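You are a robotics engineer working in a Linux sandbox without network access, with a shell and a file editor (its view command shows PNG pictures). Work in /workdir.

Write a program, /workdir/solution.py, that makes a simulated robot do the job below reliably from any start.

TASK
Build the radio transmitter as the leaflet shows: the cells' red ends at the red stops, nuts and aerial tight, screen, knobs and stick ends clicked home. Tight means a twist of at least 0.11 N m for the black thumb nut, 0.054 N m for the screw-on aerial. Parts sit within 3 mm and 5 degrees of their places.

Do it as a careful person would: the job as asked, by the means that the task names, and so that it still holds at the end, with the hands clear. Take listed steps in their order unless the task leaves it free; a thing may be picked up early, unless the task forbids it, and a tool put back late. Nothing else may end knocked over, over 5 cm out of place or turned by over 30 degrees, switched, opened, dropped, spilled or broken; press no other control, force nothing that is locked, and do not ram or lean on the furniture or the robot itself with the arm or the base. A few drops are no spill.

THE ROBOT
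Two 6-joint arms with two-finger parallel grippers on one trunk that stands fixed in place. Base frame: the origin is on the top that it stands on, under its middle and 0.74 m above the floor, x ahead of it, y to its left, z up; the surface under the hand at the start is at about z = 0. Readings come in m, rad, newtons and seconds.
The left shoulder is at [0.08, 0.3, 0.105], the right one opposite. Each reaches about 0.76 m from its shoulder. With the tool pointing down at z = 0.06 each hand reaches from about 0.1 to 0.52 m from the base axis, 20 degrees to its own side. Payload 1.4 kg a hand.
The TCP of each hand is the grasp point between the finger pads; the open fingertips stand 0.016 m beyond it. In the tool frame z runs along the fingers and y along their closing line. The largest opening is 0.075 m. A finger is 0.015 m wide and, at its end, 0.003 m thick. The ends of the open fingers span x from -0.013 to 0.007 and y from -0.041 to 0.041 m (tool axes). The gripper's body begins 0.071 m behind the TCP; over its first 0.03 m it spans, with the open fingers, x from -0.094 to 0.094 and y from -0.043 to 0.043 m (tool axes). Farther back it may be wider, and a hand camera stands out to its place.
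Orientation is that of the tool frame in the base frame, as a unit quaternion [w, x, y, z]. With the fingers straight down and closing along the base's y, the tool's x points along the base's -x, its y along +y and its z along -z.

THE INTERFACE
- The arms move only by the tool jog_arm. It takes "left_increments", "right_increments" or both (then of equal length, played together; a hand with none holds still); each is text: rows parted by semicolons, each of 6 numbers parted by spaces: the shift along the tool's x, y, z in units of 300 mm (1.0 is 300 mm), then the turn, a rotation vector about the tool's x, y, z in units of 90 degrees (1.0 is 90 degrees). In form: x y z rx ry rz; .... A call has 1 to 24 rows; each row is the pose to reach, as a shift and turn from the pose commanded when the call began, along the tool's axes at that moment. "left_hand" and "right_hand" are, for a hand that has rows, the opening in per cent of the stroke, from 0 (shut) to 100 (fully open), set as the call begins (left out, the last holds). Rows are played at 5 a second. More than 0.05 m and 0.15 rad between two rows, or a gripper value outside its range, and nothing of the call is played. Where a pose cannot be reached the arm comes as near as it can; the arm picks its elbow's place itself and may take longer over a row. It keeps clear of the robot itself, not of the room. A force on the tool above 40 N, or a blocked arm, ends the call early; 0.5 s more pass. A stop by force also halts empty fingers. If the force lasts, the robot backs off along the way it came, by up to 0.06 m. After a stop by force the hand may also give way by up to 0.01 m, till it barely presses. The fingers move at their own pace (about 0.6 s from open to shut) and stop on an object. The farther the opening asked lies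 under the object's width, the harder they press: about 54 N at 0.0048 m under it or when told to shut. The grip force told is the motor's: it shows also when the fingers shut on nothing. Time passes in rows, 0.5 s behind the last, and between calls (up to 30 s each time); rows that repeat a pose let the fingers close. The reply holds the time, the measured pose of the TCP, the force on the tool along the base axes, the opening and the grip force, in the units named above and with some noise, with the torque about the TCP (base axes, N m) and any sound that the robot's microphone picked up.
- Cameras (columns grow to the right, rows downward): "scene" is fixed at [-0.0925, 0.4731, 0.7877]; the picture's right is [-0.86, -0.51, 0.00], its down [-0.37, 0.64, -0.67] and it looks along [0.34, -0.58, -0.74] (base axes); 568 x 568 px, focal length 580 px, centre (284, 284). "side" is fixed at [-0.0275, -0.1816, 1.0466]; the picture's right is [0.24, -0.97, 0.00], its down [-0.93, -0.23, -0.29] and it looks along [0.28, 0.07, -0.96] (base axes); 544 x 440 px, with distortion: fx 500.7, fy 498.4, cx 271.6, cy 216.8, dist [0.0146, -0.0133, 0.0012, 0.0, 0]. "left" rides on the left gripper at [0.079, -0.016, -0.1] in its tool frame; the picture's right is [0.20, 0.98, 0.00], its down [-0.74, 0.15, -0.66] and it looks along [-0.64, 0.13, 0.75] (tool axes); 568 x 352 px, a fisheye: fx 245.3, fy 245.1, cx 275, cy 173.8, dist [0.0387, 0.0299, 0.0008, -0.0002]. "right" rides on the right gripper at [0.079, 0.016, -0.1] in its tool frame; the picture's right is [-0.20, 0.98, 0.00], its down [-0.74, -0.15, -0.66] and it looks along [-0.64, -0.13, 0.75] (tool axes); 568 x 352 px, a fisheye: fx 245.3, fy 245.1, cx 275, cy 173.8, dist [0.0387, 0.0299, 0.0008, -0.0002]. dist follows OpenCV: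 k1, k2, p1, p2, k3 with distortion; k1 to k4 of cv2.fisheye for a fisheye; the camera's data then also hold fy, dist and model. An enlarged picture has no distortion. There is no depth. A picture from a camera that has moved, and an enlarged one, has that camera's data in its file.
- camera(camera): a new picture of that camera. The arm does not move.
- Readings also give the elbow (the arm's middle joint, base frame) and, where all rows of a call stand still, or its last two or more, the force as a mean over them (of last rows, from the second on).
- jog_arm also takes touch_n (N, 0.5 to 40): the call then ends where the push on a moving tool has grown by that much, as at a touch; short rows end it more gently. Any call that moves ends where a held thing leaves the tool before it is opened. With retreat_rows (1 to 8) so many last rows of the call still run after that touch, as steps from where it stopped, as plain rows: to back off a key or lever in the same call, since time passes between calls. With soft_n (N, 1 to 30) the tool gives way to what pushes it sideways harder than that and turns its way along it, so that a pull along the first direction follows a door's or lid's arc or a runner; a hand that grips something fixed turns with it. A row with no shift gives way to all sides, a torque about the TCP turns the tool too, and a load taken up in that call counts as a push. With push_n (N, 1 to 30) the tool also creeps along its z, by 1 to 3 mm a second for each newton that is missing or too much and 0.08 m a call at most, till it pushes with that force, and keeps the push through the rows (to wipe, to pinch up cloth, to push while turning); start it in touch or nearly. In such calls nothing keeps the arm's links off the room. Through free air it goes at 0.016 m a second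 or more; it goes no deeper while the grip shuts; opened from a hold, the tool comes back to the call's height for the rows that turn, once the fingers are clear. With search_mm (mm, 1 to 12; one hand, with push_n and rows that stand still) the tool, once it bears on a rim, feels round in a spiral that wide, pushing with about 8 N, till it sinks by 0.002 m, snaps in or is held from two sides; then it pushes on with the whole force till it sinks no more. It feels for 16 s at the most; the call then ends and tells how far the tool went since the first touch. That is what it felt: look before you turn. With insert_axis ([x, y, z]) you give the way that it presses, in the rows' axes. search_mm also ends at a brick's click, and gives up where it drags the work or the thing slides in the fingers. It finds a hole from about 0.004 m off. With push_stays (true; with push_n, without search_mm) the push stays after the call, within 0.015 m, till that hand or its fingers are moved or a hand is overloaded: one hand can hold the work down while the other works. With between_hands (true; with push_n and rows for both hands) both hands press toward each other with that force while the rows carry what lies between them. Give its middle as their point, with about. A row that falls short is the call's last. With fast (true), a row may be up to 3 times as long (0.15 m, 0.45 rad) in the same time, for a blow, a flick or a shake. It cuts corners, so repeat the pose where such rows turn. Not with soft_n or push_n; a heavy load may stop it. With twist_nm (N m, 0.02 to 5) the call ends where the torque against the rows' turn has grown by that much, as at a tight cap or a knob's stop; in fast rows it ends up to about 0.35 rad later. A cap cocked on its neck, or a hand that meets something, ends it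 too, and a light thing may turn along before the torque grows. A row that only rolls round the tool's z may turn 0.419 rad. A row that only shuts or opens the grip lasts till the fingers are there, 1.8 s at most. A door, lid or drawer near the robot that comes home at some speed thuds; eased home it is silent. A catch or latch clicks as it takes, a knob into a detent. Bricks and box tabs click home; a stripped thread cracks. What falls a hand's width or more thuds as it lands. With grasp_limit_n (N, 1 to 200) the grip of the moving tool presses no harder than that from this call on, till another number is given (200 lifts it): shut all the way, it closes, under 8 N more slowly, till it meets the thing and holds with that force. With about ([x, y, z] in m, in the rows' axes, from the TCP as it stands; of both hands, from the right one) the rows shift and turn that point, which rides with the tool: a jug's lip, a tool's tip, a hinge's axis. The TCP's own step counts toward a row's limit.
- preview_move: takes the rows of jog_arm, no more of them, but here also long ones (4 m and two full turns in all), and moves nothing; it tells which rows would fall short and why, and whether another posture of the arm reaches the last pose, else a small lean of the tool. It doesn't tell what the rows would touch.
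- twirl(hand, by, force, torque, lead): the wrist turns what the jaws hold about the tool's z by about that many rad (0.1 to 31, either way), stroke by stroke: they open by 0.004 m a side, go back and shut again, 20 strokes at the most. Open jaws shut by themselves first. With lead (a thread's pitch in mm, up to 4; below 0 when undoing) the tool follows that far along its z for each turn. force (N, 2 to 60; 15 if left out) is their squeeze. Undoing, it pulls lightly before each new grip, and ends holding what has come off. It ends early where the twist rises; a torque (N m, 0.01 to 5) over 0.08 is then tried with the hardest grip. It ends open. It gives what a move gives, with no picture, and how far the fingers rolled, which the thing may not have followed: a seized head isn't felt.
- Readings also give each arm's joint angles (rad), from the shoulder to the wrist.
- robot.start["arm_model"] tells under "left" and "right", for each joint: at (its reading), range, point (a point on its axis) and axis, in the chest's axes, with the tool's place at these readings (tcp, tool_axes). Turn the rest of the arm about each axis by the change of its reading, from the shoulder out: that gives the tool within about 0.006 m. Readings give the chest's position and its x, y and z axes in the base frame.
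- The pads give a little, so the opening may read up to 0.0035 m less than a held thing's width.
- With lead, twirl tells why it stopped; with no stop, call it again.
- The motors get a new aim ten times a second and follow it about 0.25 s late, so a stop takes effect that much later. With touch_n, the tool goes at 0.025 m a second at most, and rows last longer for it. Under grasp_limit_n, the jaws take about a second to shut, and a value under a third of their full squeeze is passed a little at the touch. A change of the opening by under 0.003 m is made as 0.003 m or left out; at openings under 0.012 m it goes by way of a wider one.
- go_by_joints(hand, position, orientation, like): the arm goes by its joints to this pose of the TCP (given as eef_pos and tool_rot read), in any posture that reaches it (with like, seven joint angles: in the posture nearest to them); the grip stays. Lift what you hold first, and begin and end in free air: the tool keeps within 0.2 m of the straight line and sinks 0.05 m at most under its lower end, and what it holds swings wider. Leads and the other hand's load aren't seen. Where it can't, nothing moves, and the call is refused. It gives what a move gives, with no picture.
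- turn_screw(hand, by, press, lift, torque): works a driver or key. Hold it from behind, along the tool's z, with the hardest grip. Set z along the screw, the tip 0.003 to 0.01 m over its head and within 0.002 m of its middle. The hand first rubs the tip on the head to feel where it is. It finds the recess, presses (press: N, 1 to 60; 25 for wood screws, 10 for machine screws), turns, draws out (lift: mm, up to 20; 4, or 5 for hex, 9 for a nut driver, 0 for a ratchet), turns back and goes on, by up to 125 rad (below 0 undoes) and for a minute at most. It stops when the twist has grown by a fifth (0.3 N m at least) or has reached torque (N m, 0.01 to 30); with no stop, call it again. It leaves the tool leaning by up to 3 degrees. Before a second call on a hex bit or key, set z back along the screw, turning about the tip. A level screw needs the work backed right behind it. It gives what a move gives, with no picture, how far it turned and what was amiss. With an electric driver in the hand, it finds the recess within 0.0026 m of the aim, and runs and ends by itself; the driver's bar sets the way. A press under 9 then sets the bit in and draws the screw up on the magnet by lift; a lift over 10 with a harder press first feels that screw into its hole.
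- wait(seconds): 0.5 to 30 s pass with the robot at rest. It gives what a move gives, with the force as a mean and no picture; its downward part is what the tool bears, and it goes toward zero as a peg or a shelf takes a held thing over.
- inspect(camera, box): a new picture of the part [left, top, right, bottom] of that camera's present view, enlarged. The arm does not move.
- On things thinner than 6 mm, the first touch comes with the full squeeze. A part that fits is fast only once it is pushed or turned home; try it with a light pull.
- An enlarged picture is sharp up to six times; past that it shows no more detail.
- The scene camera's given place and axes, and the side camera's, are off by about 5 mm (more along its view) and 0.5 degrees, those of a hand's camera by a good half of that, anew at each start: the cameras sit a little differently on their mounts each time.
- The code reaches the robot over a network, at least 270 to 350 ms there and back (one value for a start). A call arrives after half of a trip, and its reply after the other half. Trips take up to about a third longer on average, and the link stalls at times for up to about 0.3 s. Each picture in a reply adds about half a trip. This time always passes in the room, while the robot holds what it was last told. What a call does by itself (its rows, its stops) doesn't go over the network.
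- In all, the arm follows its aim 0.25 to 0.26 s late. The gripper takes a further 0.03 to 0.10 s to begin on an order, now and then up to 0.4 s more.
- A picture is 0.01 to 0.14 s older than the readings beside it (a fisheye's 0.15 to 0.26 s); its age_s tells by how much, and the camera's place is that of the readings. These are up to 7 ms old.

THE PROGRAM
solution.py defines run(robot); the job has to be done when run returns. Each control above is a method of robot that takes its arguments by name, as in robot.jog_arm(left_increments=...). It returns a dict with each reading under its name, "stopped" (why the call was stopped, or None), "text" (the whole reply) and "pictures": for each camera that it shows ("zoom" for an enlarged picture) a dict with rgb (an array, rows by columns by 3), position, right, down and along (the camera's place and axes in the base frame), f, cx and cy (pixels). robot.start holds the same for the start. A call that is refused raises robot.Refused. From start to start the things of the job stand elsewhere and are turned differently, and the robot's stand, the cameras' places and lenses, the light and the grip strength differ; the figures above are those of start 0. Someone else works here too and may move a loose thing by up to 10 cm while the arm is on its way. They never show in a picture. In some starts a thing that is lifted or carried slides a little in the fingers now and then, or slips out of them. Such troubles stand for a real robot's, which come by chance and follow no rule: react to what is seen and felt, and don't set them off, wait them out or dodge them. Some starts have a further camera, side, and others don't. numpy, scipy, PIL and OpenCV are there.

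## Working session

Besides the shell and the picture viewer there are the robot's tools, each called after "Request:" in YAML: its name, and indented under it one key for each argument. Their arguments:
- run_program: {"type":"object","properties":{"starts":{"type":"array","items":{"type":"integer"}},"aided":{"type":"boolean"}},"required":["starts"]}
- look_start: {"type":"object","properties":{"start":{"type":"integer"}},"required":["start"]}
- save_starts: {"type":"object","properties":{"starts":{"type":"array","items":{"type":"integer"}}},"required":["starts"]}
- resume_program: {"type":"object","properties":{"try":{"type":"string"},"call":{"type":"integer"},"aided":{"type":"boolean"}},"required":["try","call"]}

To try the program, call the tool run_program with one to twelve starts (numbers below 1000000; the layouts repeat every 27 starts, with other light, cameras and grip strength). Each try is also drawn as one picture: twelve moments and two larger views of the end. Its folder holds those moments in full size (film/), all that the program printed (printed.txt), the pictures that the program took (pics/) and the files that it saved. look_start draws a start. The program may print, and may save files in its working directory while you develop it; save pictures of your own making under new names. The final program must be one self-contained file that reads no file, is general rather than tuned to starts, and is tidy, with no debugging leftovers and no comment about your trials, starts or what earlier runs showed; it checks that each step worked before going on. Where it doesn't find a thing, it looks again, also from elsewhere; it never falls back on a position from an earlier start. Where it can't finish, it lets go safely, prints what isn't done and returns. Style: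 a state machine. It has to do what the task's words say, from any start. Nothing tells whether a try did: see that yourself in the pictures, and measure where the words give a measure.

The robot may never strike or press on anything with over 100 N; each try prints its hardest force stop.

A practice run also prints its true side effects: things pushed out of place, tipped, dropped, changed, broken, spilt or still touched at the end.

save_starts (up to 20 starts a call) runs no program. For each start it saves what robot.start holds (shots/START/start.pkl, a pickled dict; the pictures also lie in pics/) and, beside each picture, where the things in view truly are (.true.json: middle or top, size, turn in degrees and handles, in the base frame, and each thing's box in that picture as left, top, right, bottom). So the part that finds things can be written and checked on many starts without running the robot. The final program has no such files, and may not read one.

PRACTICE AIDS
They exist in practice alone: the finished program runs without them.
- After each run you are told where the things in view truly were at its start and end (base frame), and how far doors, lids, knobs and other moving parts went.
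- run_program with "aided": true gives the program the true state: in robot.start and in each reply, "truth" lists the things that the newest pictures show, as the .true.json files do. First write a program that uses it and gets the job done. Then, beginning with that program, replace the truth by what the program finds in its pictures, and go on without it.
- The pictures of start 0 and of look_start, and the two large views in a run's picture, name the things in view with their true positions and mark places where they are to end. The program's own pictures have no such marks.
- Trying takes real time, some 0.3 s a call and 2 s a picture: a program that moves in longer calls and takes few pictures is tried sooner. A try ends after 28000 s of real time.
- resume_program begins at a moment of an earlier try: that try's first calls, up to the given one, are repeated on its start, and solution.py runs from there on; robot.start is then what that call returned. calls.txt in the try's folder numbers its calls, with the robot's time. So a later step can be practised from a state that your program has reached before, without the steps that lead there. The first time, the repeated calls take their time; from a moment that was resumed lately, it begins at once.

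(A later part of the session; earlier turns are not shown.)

View /workdir/view/m.jpg

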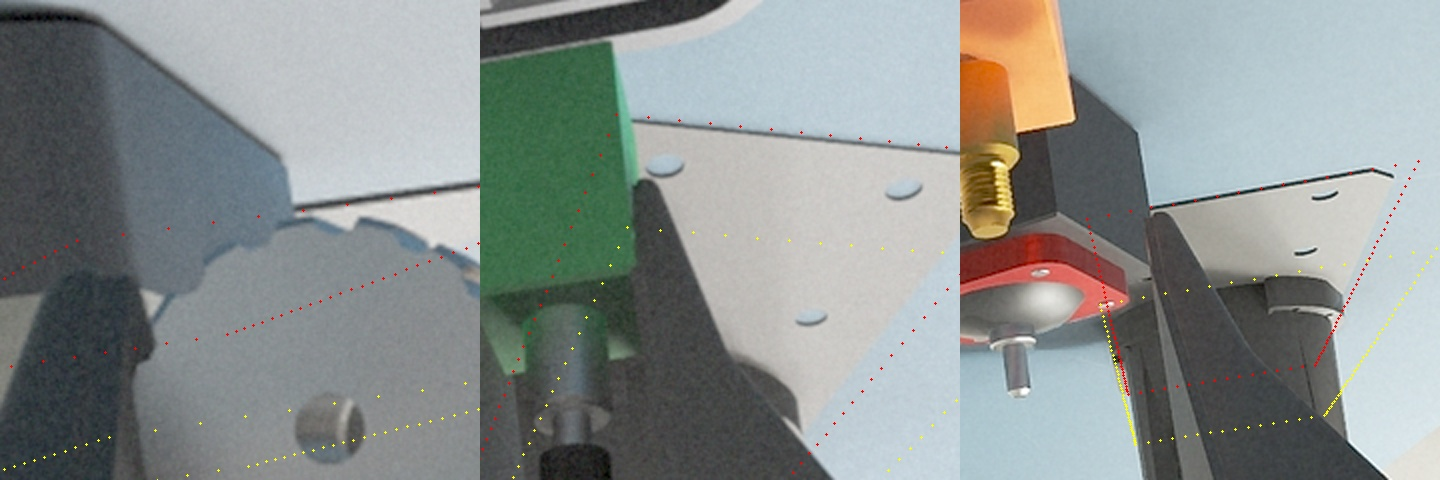

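```bash
cd /workdir; ls; wc -l src/*.py; ls tools exp runs; nproc; free -g
```

```text
__pycache__
exp
hard.pkl
pics
runs
shots
solution.py
src
start0
tools
view
    91 src/a_head.py
   165 src/b_shapes.py
   249 src/c_parts.py
   157 src/d_vision.py
   118 src/dev.py
   201 src/e_arm.py
   122 src/f_world.py
   192 src/g_hand.py
   189 src/h_plan.py
   186 src/i_look.py
   195 src/j_find.py
   444 src/m_job.py
   142 src/z_dev.py
    17 src/zz_aid.py
  2468 total
exp:
probe_hard.py
probe_self.py
screw1.py
servo1.py
servo2.py

runs:
003_start1
004_start1
004_start2
004_start3
005_start1
006_start1
006_start10
006_start6
006_start7
007_start0
007_start13
007_start3
007_start8
008_start0
008_start13
008_start14
008_start8
009_start0
009_start13
010_start0
011_start10
011_start13
011_start14
011_start15
012_start15
013_start14
014_start13
014_start14
014_start15
014_start8

tools:
armfit.py
armfit2.py
build.sh
cal0.py
ed.py
fake.py
fakeall.sh
findtest.py
fingerfit.py
fixedtest.py
layouts.py
lib.py
mo.py
mont.py
obs2.py
offline.py
partfit.py
pt.py
rect.py
refit.py
refit2.py
selffit.py
servo_show.py
shellfit.py
shellfit2.py
shellfit3.py
tiles.py
2
               total        used        free      shared  buff/cache   available
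Mem:               3           0           3           0           0           3
Swap:              0           0           0
```

```bash
cd /workdir; cat src/a_head.py src/b_shapes.py src/c_parts.py
```

```text
"""Builds the radio transmitter of the leaflet with two arms and their hand cameras."""
import contextlib
import itertools
import math

import cv2
import numpy as np
from scipy.spatial import cKDTree
from scipy.spatial.transform import Rotation

cv2.setNumThreads(1)
MM = 0.001
DEG = np.pi / 180
UP = np.array([0.0, 0.0, 1.0])


# ---------------------------------------------------------------- rigid motions

def rot(vector):
    return cv2.Rodrigues(np.asarray(vector, float))[0]


def rot_x(angle):
    c, s = np.cos(angle), np.sin(angle)
    return np.array([[1, 0, 0], [0, c, -s], [0, s, c]])


def rot_y(angle):
    c, s = np.cos(angle), np.sin(angle)
    return np.array([[c, 0, s], [0, 1, 0], [-s, 0, c]])


def rot_z(angle):
    c, s = np.cos(angle), np.sin(angle)
    return np.array([[c, -s, 0], [s, c, 0], [0, 0, 1]])


def rotvec(matrix):
    return Rotation.from_matrix(matrix).as_rotvec()


def frame(turn=None, place=(0, 0, 0)):
    pose = np.eye(4)
    pose[:3, 3] = place
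    if turn is not None:
        pose[:3, :3] = turn
    return pose


def inverse(pose):
    return frame(pose[:3, :3].T, -pose[:3, :3].T @ pose[:3, 3])


def carry(pose, points):
    return np.asarray(points) @ pose[:3, :3].T + pose[:3, 3]


def shifted(pose, shift):
    return frame(pose[:3, :3], pose[:3, 3] + shift)


def nudged(pose, step):
    """The pose shifted by step[:3] and turned by step[3:] about its own origin, in the outer axes."""
    return frame(rot(step[3:]) @ pose[:3, :3], pose[:3, 3] + step[:3])


def gap(pose, other):
    """The step that takes other to pose."""
    return np.r_[pose[:3, 3] - other[:3, 3], rotvec(pose[:3, :3] @ other[:3, :3].T)]


def both_axes(pose):
    """The matrix that takes a step from the pose's own axes to the outer ones."""
    return np.kron(np.eye(2), pose[:3, :3])


def norm(vectors):
    return np.linalg.norm(vectors, axis=-1)


def unit(vectors):
    return vectors / np.maximum(norm(vectors), 1e-12)[..., None]


def wrap(angle):
    return (angle + np.pi) % (2 * np.pi) - np.pi


def heading(vector):
    return math.atan2(vector[1], vector[0])


# ---------------------------------------------------------------- shapes (drawn in mm, kept in m)

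def oblong(x, y, z, length, width, radius=0.0):
    corners = []
    for quarter, (sx, sy) in enumerate(((1, 1), (-1, 1), (-1, -1), (1, -1))):
        for angle in (quarter + np.linspace(0, 1, 5 if radius else 1)) * np.pi / 2:
            corners.append([x + sx * (length / 2 - radius) + radius * np.cos(angle),
                            y + sy * (width / 2 - radius) + radius * np.sin(angle), z])
    return np.array(corners) * MM


def circle(x, y, z, diameter, corners=20):
    angles = np.arange(corners) * 2 * np.pi / corners
    radius = diameter / 2 * (1 + (np.pi / corners) ** 2 / 3)
    return np.c_[x + radius * np.cos(angles), y + radius * np.sin(angles), np.full(corners, z)] * MM


def strewn(outline, pitch):
    """Points along a closed outline, at most pitch mm apart."""
    return np.vstack([np.linspace(start, end, int(norm(end - start) / (pitch * MM)) + 1, endpoint=False)
                      for start, end in zip(outline, np.roll(outline, -1, 0))])


class Solid:
    """A convex body lofted through outlines that have equally many corners, the lowest first."""

    def __init__(self, rings, colour, lines=True):
        self.rings, self.colour, self.lines = np.array(rings), colour, lines
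        low, high = self.rings[:-1], self.rings[1:]
        self.sides = unit(np.cross(np.roll(high, -1, 1) - low, high - np.roll(low, -1, 1)))
        first, last = self.rings[0], self.rings[-1]
        self.ends = unit(np.array([-np.cross(first - first.mean(0), np.roll(first, -1, 0) - first.mean(0)).sum(0),
                                   np.cross(last - last.mean(0), np.roll(last, -1, 0) - last.mean(0)).sum(0)]))
        self.corners = self.rings.reshape(-1, 3)
        self.normals = np.vstack([self.sides.reshape(-1, 3), self.ends])
        self.offsets = (self.corners @ self.normals.T).max(0)
        self.middle = (self.corners.min(0) + self.corners.max(0)) / 2
        self.radius = norm(self.corners - self.middle).max()

    def moved(self, pose):
        return Solid(carry(pose, self.rings), self.colour, self.lines)

    def edges(self):
        """Rows of start, end and the two neighbouring normals; these are zero where the edge is sharp."""
        count = self.rings.shape[1]
        faces = np.concatenate([np.tile(self.ends[0], (1, count, 1)), self.sides, np.tile(self.ends[1], (1, count, 1))])
        around = np.concatenate([self.rings, np.roll(self.rings, -1, 1), faces[:-1], faces[1:]], 2)
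        upward = np.concatenate([self.rings[:-1], self.rings[1:], np.roll(self.sides, 1, 1), self.sides], 2)
        rows = np.vstack([around.reshape(-1, 12), upward.reshape(-1, 12)])
        rows[(rows[:, 6:9] * rows[:, 9:]).sum(1) < 0.8, 6:] = 0
        return rows

    def faces(self):
        low, high = self.rings[:-1], self.rings[1:]
        quads = np.stack([low, np.roll(low, -1, 1), np.roll(high, -1, 1), high], 2).reshape(-1, 4, 3)
        return list(quads) + [self.rings[0], self.rings[-1]]


class Mark:
    """An outline on a face, filled with a colour or not."""

    def __init__(self, outline, colour=None, lines=True):
        self.outline, self.colour, self.lines = outline, colour, lines

    def moved(self, pose):
        return Mark(carry(pose, self.outline), self.colour, self.lines)

    def edges(self):
        return np.c_[self.outline, np.roll(self.outline, -1, 0), np.zeros((len(self.outline), 6))]


class Line(Mark):
    """An outline that is not closed."""

    def edges(self):
        return super().edges()[:-1]


def block(x, y, foot, top, length, width, colour, radius=0.0, lines=True):
    return Solid([oblong(x, y, z, length, width, radius) for z in (foot, top)], colour, lines)


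def rod(x, y, colour, *steps, lines=True):
    """A round body through the given pairs of height and diameter."""
    return Solid([circle(x, y, z, diameter) for z, diameter in steps], colour, lines)


def fence(x, y, foot, top, length, width, wall, colour):
    """Four walls round a pocket, given by their outer size."""
    walls = [block(x + side * (length - wall) / 2, y, foot, top, wall, width, colour, lines=False) for side in (-1, 1)]
    walls += [block(x, y + side * (width - wall) / 2, foot, top, length, wall, colour, lines=False) for side in (-1, 1)]
    return walls + [Mark(oblong(x, y, top, length - inset, width - inset)) for inset in (0, 2 * wall)]


def hidden(solids, points, eye):
    """Tells for each point whether a solid lies between it and the eye."""
    blocked = np.zeros(len(points), bool)
    rays = points - eye
    directions = unit(rays)
    for solid in solids:
        towards = solid.middle - eye
        near = np.flatnonzero((towards @ towards - (directions @ towards) ** 2 < solid.radius ** 2) & ~blocked)
        if len(near):
            rate = rays[near] @ solid.normals.T
            rate[np.abs(rate) < 1e-12] = 1e-12
            crossing = (solid.offsets - 0.12 * MM - solid.normals @ eye) / rate
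            enters = np.where(rate < 0, crossing, 0).max(1)
            leaves = np.where(rate > 0, crossing, 1).min(1)
            blocked[near] = enters < np.minimum(leaves, 1)
    return blocked


def depth_in(solids, points):
    """How deep the deepest of the points lies in a solid; below zero it is the clearance."""
    deepest = -0.05
    for solid in solids:
        near = points[norm(points - solid.middle) < solid.radius - deepest]
        if len(near):
            deepest = max(deepest, (solid.offsets - near @ solid.normals.T).min(1).max())
    return deepest


class Shape:
    """Solids and marks, with points strewn along their edges."""

    def __init__(self, pieces, pitch=1.0):
        self.pieces = pieces
        self.solids = [piece for piece in pieces if isinstance(piece, Solid)]
        self.corners = np.vstack([solid.corners for solid in self.solids])
        self.low, self.high = self.corners.min(0), self.corners.max(0)
        self.middle = (self.low + self.high) / 2
        self.box = np.array(list(itertools.product(*zip(self.low, self.high))))
        self.edges = np.vstack([piece.edges() for piece in pieces if piece.lines])
        counts = np.maximum(np.rint(norm(self.edges[:, 3:6] - self.edges[:, :3]) / (pitch * MM)), 1).astype(int)
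        self.owner = np.repeat(np.arange(len(counts)), counts)
        self.share = np.concatenate([(np.arange(count) + 0.5) / count for count in counts])
        rows = self.edges[self.owner]
        self.points = rows[:, :3] + (rows[:, 3:6] - rows[:, :3]) * self.share[:, None]
        self.tangents = unit(rows[:, 3:6] - rows[:, :3])
        self.flanks = rows[:, 6:].reshape(-1, 2, 3)

    def visible(self, eye):
        """The numbers of the edge points that show from the eye."""
        facing = (self.flanks * (eye - self.points)[:, None]).sum(2)
        shown = np.flatnonzero(facing[:, 0] * facing[:, 1] <= 0)
        return shown[~hidden(self.solids, self.points[shown], eye)]

    def skin(self, count):
        """About that many points spread over the outer faces, with their normals and colours."""
        chance = np.random.default_rng(0)
        fans = [(face.mean(0), first, second, normal, solid.colour) for solid in self.solids
                for face, normal in zip(solid.faces(), solid.normals) for first, second in zip(face, np.roll(face, -1, 0))]
        hubs, firsts, seconds, normals, colours = map(np.array, zip(*fans))
        areas = np.cumsum(norm(np.cross(firsts - hubs, seconds - hubs)))
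        drawn = np.searchsorted(areas, (np.arange(count) + 0.5) * areas[-1] / count)
        out, along = 0.92 * chance.random((count, 1)) ** 0.5, chance.random((count, 1))
        points = hubs[drawn] + out * (along * firsts[drawn] + (1 - along) * seconds[drawn] - hubs[drawn])
        normals, colours = normals[drawn], colours[drawn].astype(object)
        for mark in self.pieces:
            if isinstance(mark, Mark) and mark.colour:
                sides = np.cross(np.roll(mark.outline, -1, 0) - mark.outline, points[:, None] - mark.outline)[..., 2]
                colours[(sides > 0).all(1) & (np.abs(points[:, 2] - mark.outline[0, 2]) < 0.01 * MM)] = mark.colour
        outer = np.array([depth_in(self.solids, point[None]) < 0 for point in points + 0.3 * MM * normals])
        return points[outer], normals[outer], colours[outer]


# ---------------------------------------------------------------- the gripper (tool frame)

DOWN = np.diag([-1.0, 1.0, -1.0])
FINGERTIP = 16 * MM
STROKE = 75 * MM
FINGER_LEVELS, FINGER_BACK, FINGER_FRONT, FINGER_THICKNESS = np.array([
    [-63, -91, 9.0, 23.0], [-51, -91, 8.4, 22.0], [-48, -70, 8.2, 21.0], [-41, -55, 7.8, 18.0], [-30, -42, 7.4, 13.8],
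    [-15, -29.7, 6.9, 8.0], [16, -5.75, 5.85, 2.8]]).T


def finger_ring(z, side):
    back, front, thickness = (np.interp(z, FINGER_LEVELS, row) for row in (FINGER_BACK, FINGER_FRONT, FINGER_THICKNESS))
    return oblong((back + front) / 2, side * thickness / 2, z, front - back, thickness)


def finger_outline(side):
    """The rim of an open finger as the hand's camera sees it."""
    rim = np.array([[-29.74, 0, -15], [-5.74, 0, 16], [5.85, 0, 16], [5.85, 2.82, 16], [6.8, 7.07, -12.12], [7.73, 17.64, -40]])
    return Line((rim * MM + [0, STROKE / 2, 0]) * [1, side, 1])


class Cloud:
    """Points on the gripper; those on the fingers move with the opening."""

    def __init__(self, levels, pitch, fixed=()):
        fingers = [np.vstack([strewn(finger_ring(z, side), pitch) for z in levels]) for side in (-1, 1)]
        self.points = np.vstack(fingers + list(fixed))
        self.sides = np.zeros_like(self.points)
        self.sides[:2 * len(fingers[0]), 1] = np.repeat([-0.5, 0.5], len(fingers[0]))

    def at(self, opening):
        return self.points + self.sides * opening


FINGER_SOLIDS = {side: [Solid([finger_ring(low, side), finger_ring(high, side)], "dark")
                        for low, high in zip(FINGER_LEVELS, FINGER_LEVELS[1:])] for side in (-1, 1)}
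FINGER_ENDS = Cloud(np.arange(16, -31, -2), 2.5)
HAND_BODY = Cloud([-30, -36, -42, -48, -51, -63], 9, [
    strewn(oblong(-44, 0, -68, 78, 90), 9), strewn(oblong(-52, 0, -112, 88, 58), 9), circle(-44, 0, -140, 60),
    strewn(oblong(30, 0, -112, 95, 36), 9), strewn(oblong(87, 0, -93, 1, 56), 9), strewn(oblong(100, 0, -108, 1, 56), 9)])
HAND_ROUGH = Cloud([16, 6, -4, -15, -24], 9, [])


# ---------------------------------------------------------------- the parts (z up from their feet)

def casing(top, length, width, colour):
    return Solid([oblong(0, 0, 0, length, width), oblong(0, 0, top - 0.6, length, width),
                  oblong(0, 0, top, length - 1.2, width - 1.2)], colour)


def back_shell():
    pieces = [block(0, 0, 0, 3, 170, 140, "dark", 14, lines=False), Mark(oblong(0, 0, 0, 170, 140, 14)),
              Mark(oblong(0, 0, 17, 170, 140, 14)), Mark(oblong(0, 0, 17, 164, 134, 11))]
    outer, inner = oblong(0, 0, 0, 170, 140, 14), oblong(0, 0, 0, 164, 134, 11)
    for first in range(0, len(outer)):
        second = (first + 1) % len(outer)
        ring = np.array([outer[first], outer[second], inner[second], inner[first]])
        pieces.append(Solid([ring, ring + 17 * MM * UP], "dark", lines=False))
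    pieces += fence(0, 52, 3, 14, 41.2, 29.2, 2.2, "dark")
    for side, pin in ((-1, -40), (1, 34)):
        pieces += fence(side * 42, 14, 3, 12, 49.2, 49.2, 2.2, "dark") + fence(side * 60, 52, 3, 15, 23.2, 23.2, 2.2, "dark")
        pieces += [rod(side * 74.5, -3, "dark", (3, 10), (17, 10)), rod(side * 74.5, -3, "dark", (17, 5), (48.5, 5), (52, 2.9)),
                   rod(pin, -28, "dark", (3, 12.6), (12.5, 12.6)), rod(pin, -28, "dark", (12.5, 4.1), (17, 4.1), (19.3, 2.4))]
        for end in (-1, 1):
            x = side * 35.5 + end * 22
            pieces += [block(x, -55.3, 3, 9.7, 8, 18.8, "dark"), block(x, -66, 3, 19, 8, 2.6, "dark"),
                       block(x, -44.6, 3, 19, 8, 2.6, "dark"),
                       block(side * 35.5 + end * 34.3, -55.3, 3, 22.7, 2.5, 14, "red" if end > 0 else "silver")]
    return [piece.moved(frame(None, MM * UP)) for piece in pieces] + [block(0, 0, 0, 1, 150, 120, "dark", lines=False)]


def face_shell():
    pieces = [block(0, 0, 0, 22.8, 170, 140, "white", 14), block(0, 6, 22.8, 37.6, 12.1, 19.7, "white"),
              Mark(circle(0, 50.8, 22.8, 11.3), "dark"), Mark(oblong(0, -28, 22.8, 49.3, 18.1, 2.9), "dark")]
    for side in (-1, 1):
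        pieces += [Mark(oblong(side * 42, 14, 22.8, 38.1, 38.1, 2.8), "dark"), Mark(circle(side * 60, 51.8, 22.8, 10.9), "dark"),
                   Mark(circle(side * 74.5, -3, 22.8, 5.8), "dark"), Mark(circle(side * 54, -28, 22.8, 11.1), "dark")]
    return pieces


def board():
    pieces = [block(0, 0, 0, 2, 134, 26, "green", 2.2), block(41.9, 0, 2, 7.6, 7, 22, "white"),
              Mark(circle(-40, 0, 2, 5.56)), Mark(circle(34, 0, 2, 5.56)), Mark(oblong(0, 0, 2, 30, 11), "dark", lines=False)]
    for x in (-54, 54):
        pieces += [block(x, 0, 2, 10.3, 12.7, 12.7, "silver"), rod(x, 0, "dark", (10.3, 8.1), (26.2, 8.1)),
                   rod(x, 0, "silver", (26.2, 5.85), (36.4, 5.85), (38, 3.75))]
    return pieces + fence(0, 0, 2, 10, 31.1, 12.15, 2, "dark")


def screen():
    return [Solid([oblong(0, 0, 10, 55.8, 22.4), oblong(0, 0, 19.2, 55.8, 22.4), oblong(0, 0, 20, 54.2, 20.8)], "dark"),
            block(-25.1, 0, 0, 10, 4.8, 20.2, "dark"), block(25.1, 0, 0, 10, 4.8, 20.2, "dark"),
            block(0, 11.7, 12, 20, 40, 2.5, "orange"), Mark(oblong(0, -1.2, 20, 50, 15.2), "white")] + [
        Mark(oblong(x, -7.2 + height / 2, 20, 6, height), "dark")
        for x, height in ((-15.9, 5.7), (-5.5, 11.7), (5.0, 8.5), (15.5, 11.7))]


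def cell():
    return [rod(0, 0, "green", (-32.25, 18), (22.1, 18)), rod(0, 0, "red", (22.1, 18), (32.25, 18)),
            Mark(circle(0, 0, 32.25, 7.5), "silver"), Mark(circle(0, 0, -32.25, 13.7), "silver")]


def toggle():
    return [casing(27.1, 16, 16, "green"), rod(0, 0, "silver", (27.1, 8), (36.4, 8)), rod(0, 0, "silver", (36.4, 3.5), (41, 3.5)),
            rod(0, 0, "dark", (41, 6.55), (49.5, 6.55), (51.5, 3.8))]


def module():
    return [casing(25.2, 34, 22, "orange"), rod(0, 0, "gold", (25.2, 8.9), (35.35, 8.9)),
            rod(0, 0, "gold", (35.35, 6), (42.3, 6), (44.3, 4))]


def gimbal(colour):
    return [casing(28.3, 42, 42, "dark"), block(0, 0, 28.3, 33.25, 35.1, 35.1, colour, 6), Mark(circle(0, 0, 33.25, 26.75)),
            rod(0, 0, "dark", (33.25, 26.75), (36.25, 18.7), (37.25, 8), lines=False), rod(0, 0, "silver", (36.25, 8), (39.8, 8)),
            rod(0, 0, "silver", (39.8, 4), (48.3, 4), (49.5, 2.2))] + [
        Mark(circle(x, y, 33.5, 2.95, 8)) for x in (-13, 13) for y in (-13, 13)]


def nut():
    return [rod(0, 0, "dark", (0, 13.2), (8.5, 13.2)), rod(0, 0, "dark", (8.5, 21.6), (18, 21.6)), Mark(circle(0, 0, 18, 5.6))]


def knob():
    return [rod(0, 0, "yellow", (0, 17.9), (11.4, 17.9)), rod(0, 0, "yellow", (11.4, 16.8), (13.7, 16.8), (14.75, 14.7))]


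def stick_end():
    return [rod(0, 0, "silver", (0, 12), (10.45, 12)), rod(0, 0, "silver", (10.45, 13.5), (20.8, 13.5)),
            Mark(circle(0, 0, 0, 5.2), "dark"), Mark(circle(0, 0, 20.8, 1.8, 8))]


def aerial():
    return [rod(0, 0, "gold", (0, 15.6), (9.3, 15.6)), rod(0, 0, "dark", (9.3, 15.2), (18.6, 15.2), (20.1, 12.4)),
            rod(0, 0, "dark", (20.1, 10.7), (51, 10.7), (55.4, 6.4))]


def cell_tray():
    return [block(0, 0, 0, 4, 63, 82, "white")] + [
        block(x, y + dy, 4, 12, 8, 2, "white", lines=False) for x in (-20, 20) for y in (-24, 24) for dy in (-10.3, 10.3)]


class Grip:
    """A way to hold a part: the tool's pose in the part's frame and the width between the pads."""

    def __init__(self, pose, width, lean, cost, rough=False):
        self.pose, self.width, self.lean, self.cost, self.rough = pose, width, lean, cost, rough


class Kind:
    """A kind of thing. turns is how often it repeats about its z (0: round); sites are where the pads may go.

    A site is a point, the heading of the closing line, the width there, how far the fingertips reach
    past the point, and the leans of the tool from the part's z, all in mm and degrees.
    """

    def __init__(self, name, pieces, turns, sites=(), stances=((0, 0),), count=1):
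        self.name, self.turns, self.count = name, turns, count
        self.shape = Shape(pieces, np.clip(np.ptp(Shape(pieces, 9).corners, axis=0).max() / (70 * MM), 0.5, 1.5))
        self.size = norm(self.shape.high - self.shape.low)
        self.skin = self.shape.skin(500 if self.size > 0.1 else 260)
        self.stances = [self.resting(rot_y(pitch * DEG) @ rot_z(roll * DEG)) for pitch, roll in stances]
        self.grips = [grip for rank, site in enumerate(sites) for grip in self.grips_at(rank, *site)]
        self.rough_grips = [grip for rest in self.stances if not turns and abs(rest[2, 2]) < 0.7 for grip in self.fetches(rest)]

    def resting(self, turn):
        """The pose so turned that rests on the table with its middle over the origin."""
        middle = turn @ self.shape.middle
        return frame(turn, [-middle[0], -middle[1], -(self.shape.corners @ turn[2]).min()])

    def spins(self, pose):
        """The poses that the part can't be told from; a lying round part gets its y level."""
        if self.turns:
            angles = np.arange(self.turns) * 2 * np.pi / self.turns
        elif abs(pose[2, 2]) > 0.7:
            angles = np.arange(18) * 20 * DEG
        else:
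            angles = math.atan2(pose[2, 1], pose[2, 0]) + np.array([0, np.pi])
        return np.array([pose @ frame(rot_z(angle)) for angle in angles])

    def grips_at(self, rank, point, closing, width, bite, leans):
        for flip, lean in itertools.product((0,) if self.turns % 2 == 0 else (0, 180), leans):
            turn = rot_z((closing + flip - 90) * DEG) @ DOWN @ rot_y(lean * DEG)
            hand = np.vstack([cloud.at((width + 3) * MM) for cloud in (FINGER_ENDS, HAND_BODY)])
            for depth in np.arange(bite, -0.1, -0.5):
                pose = frame(turn, np.array(point) * MM) @ frame(None, [0, 0, depth * MM - FINGERTIP])
                tools = [spun @ pose for stance in self.stances for spun in self.spins(stance)]
                lowest = [carry(tool, FINGER_ENDS.at(width * MM))[:, 2].min() for tool in tools if tool[2, 2] < -0.6]
                if lowest and min(lowest) > 1.1 * MM and depth_in(self.shape.solids, carry(pose, hand)) < -0.2 * MM:
                    yield Grip(pose, width * MM, lean, 0.15 * rank)
                    break

    def fetches(self, rest):
        """Rough grips for a round part that lies in a tight place: tilted, by its ends, or askew."""
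        across, length = self.grips[-1].width, self.shape.high[2] - self.shape.low[2]
        ways = [(0, tilt, across, 0.5) for tilt in (-15, 15)] + [(90, 0, length, 0.8)]
        ways += [(swing, 0, across + 2 * MM, 1.3) for swing in (-22, 22)]
        ways += [(swing, 0, length + 1.5 * MM, 1.3) for swing in (70, 110) if length < 0.03]
        for (swing, tilt, width, cost), flip, lean in itertools.product(ways, (0, 180), (0, 20, -20, 38, -38, -48)):
            turn = rot_z((swing + flip) * DEG) @ DOWN @ rot_x(tilt * DEG) @ rot_y(lean * DEG)
            tool = frame(turn, carry(rest, self.shape.middle)) @ frame(None, [0, 0, -12 * MM])
            tool[2, 3] += max(1.1 * MM - carry(tool, FINGER_ENDS.at(width + 6 * MM))[:, 2].min(), 0)
            yield Grip(inverse(rest) @ tool, width, lean, cost, rough=True)


UPRIGHT = (0, 20, -20, 38, -38)
TURNING = (40, 70, -70, 90, -90, 110, -110, 140, -140, 160, -160, 180)
ACROSS = (90, -90, 70, -70, 110, -110, 52, -52, 128, -128)
LYING, ANY_SIDE = ((0, 0), (90, 0), (180, 0)), ((0, 0), (90, 0), (90, 90))
BACK = Kind("back shell", back_shell(), 1, [((0, 4, 8), 0, 40.8, 4, UPRIGHT)])
FACE = Kind("face shell", face_shell(), 1, [((0, 6, 30), 0, 12.1, 5.5, UPRIGHT), ((0, 6, 30), 90, 19.7, 5.5, UPRIGHT)])
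BOARD = Kind("board", board(), 1, [((0, 0, 7), 90, 12.15, 4, UPRIGHT), ((0, 0, 7), 0, 31.1, 4, UPRIGHT)])
SCREEN = Kind("screen", screen(), 1, [((0, 0, 15), 90, 24.1, 6, UPRIGHT), ((0, 0, 15), 0, 55.8, 6, UPRIGHT + TURNING)])
CELL = Kind("cell", cell(), 0, [((0, 0, z), 90, 18, 3, ACROSS) for z in (0, -6, 6)], ((90, 0),), 2)
TOGGLE = Kind("toggle", toggle(), 4, [((0, 0, 20), 90, 16, 5, UPRIGHT + TURNING)], ((0, 0), (90, 0)), 2)
MODULE = Kind("module", module(), 2, [((0, 0, 19), 90, 22, 4, UPRIGHT + TURNING), ((0, 0, 19), 0, 34, 4, UPRIGHT + TURNING)], ANY_SIDE)
RED_GIMBAL, BLUE_GIMBAL = (Kind(colour + " gimbal", gimbal(colour), 4, [((0, 0, 21), 90, 42, 5, UPRIGHT + TURNING)], ((0, 0), (90, 0)))
                           for colour in ("red", "blue"))
NUT = Kind("thumb nut", nut(), 0, [((0, 0, 13.5), 90, 21.8, 5.5, UPRIGHT + TURNING)], LYING, 2)
KNOB = Kind("knob", knob(), 0, [((0, 0, 8), 90, 17.9, 5, UPRIGHT + TURNING)], LYING, 2)
STICK_END = Kind("stick end", stick_end(), 0, [((0, 0, 15.5), 90, 13.5, 5, UPRIGHT + TURNING)], LYING, 2)
AERIAL = Kind("aerial", aerial(), 0, [((0, 0, 13), 90, 15.3, 5, UPRIGHT), ((0, 0, 27), 90, 10.7, 4, (45,) + TURNING[1:])],
              ((0, 0), (93, 0)))
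TRAY = Kind("cell tray", cell_tray(), 2)


class Step:
    """A part's seat in the back shell's frame, and how high above it the part first meets its guide.

    on is the step whose part carries that guide, if the shell doesn't; push (N) or twist (N m) makes the part fast;
    short is how far above the seat the fingers have to let it go.
    """

    def __init__(self, kind, place, rise, on=None, push=0, twist=0, short=0, turn=None):
        self.kind, self.seat, self.rise = kind, frame(turn, np.array(place) * MM), rise * MM
        self.on, self.push, self.twist, self.short = on, push, twist, short * MM


BOARD_STEP, MODULE_STEP, FACE_STEP = Step(BOARD, (0, -28, 13.9), 6.5), Step(MODULE, (0, 52, 4.3), 11), Step(FACE, (0, 0, 18.2), 19)
GIMBAL_STEPS = [Step(RED_GIMBAL, (-42, 14, 4.3), 9), Step(BLUE_GIMBAL, (42, 14, 4.3), 9)]
STEPS = [BOARD_STEP, Step(SCREEN, (0, -28, 15.9), 8, BOARD_STEP, push=25),
         *(Step(CELL, (x, -55.3, 19.8), 13, short=4, turn=rot_y(90 * DEG)) for x in (-35.5, 35.5)),
         *(Step(TOGGLE, (x, 52, 4.3), 12) for x in (-60, 60)), MODULE_STEP, *GIMBAL_STEPS, FACE_STEP,
         *(Step(NUT, (x, -3, 41), 12, twist=0.16) for x in (-74.5, 74.5)),
         *(Step(KNOB, (x, -28, 41.7), 10, BOARD_STEP, push=25) for x in (-54, 54)),
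         *(Step(STICK_END, (x, 14, 44), 10, gimbal, push=25) for x, gimbal in zip((-42, 42), GIMBAL_STEPS)),
         Step(AERIAL, (0, 52, 41), 7.5, MODULE_STEP, twist=0.085)]
```

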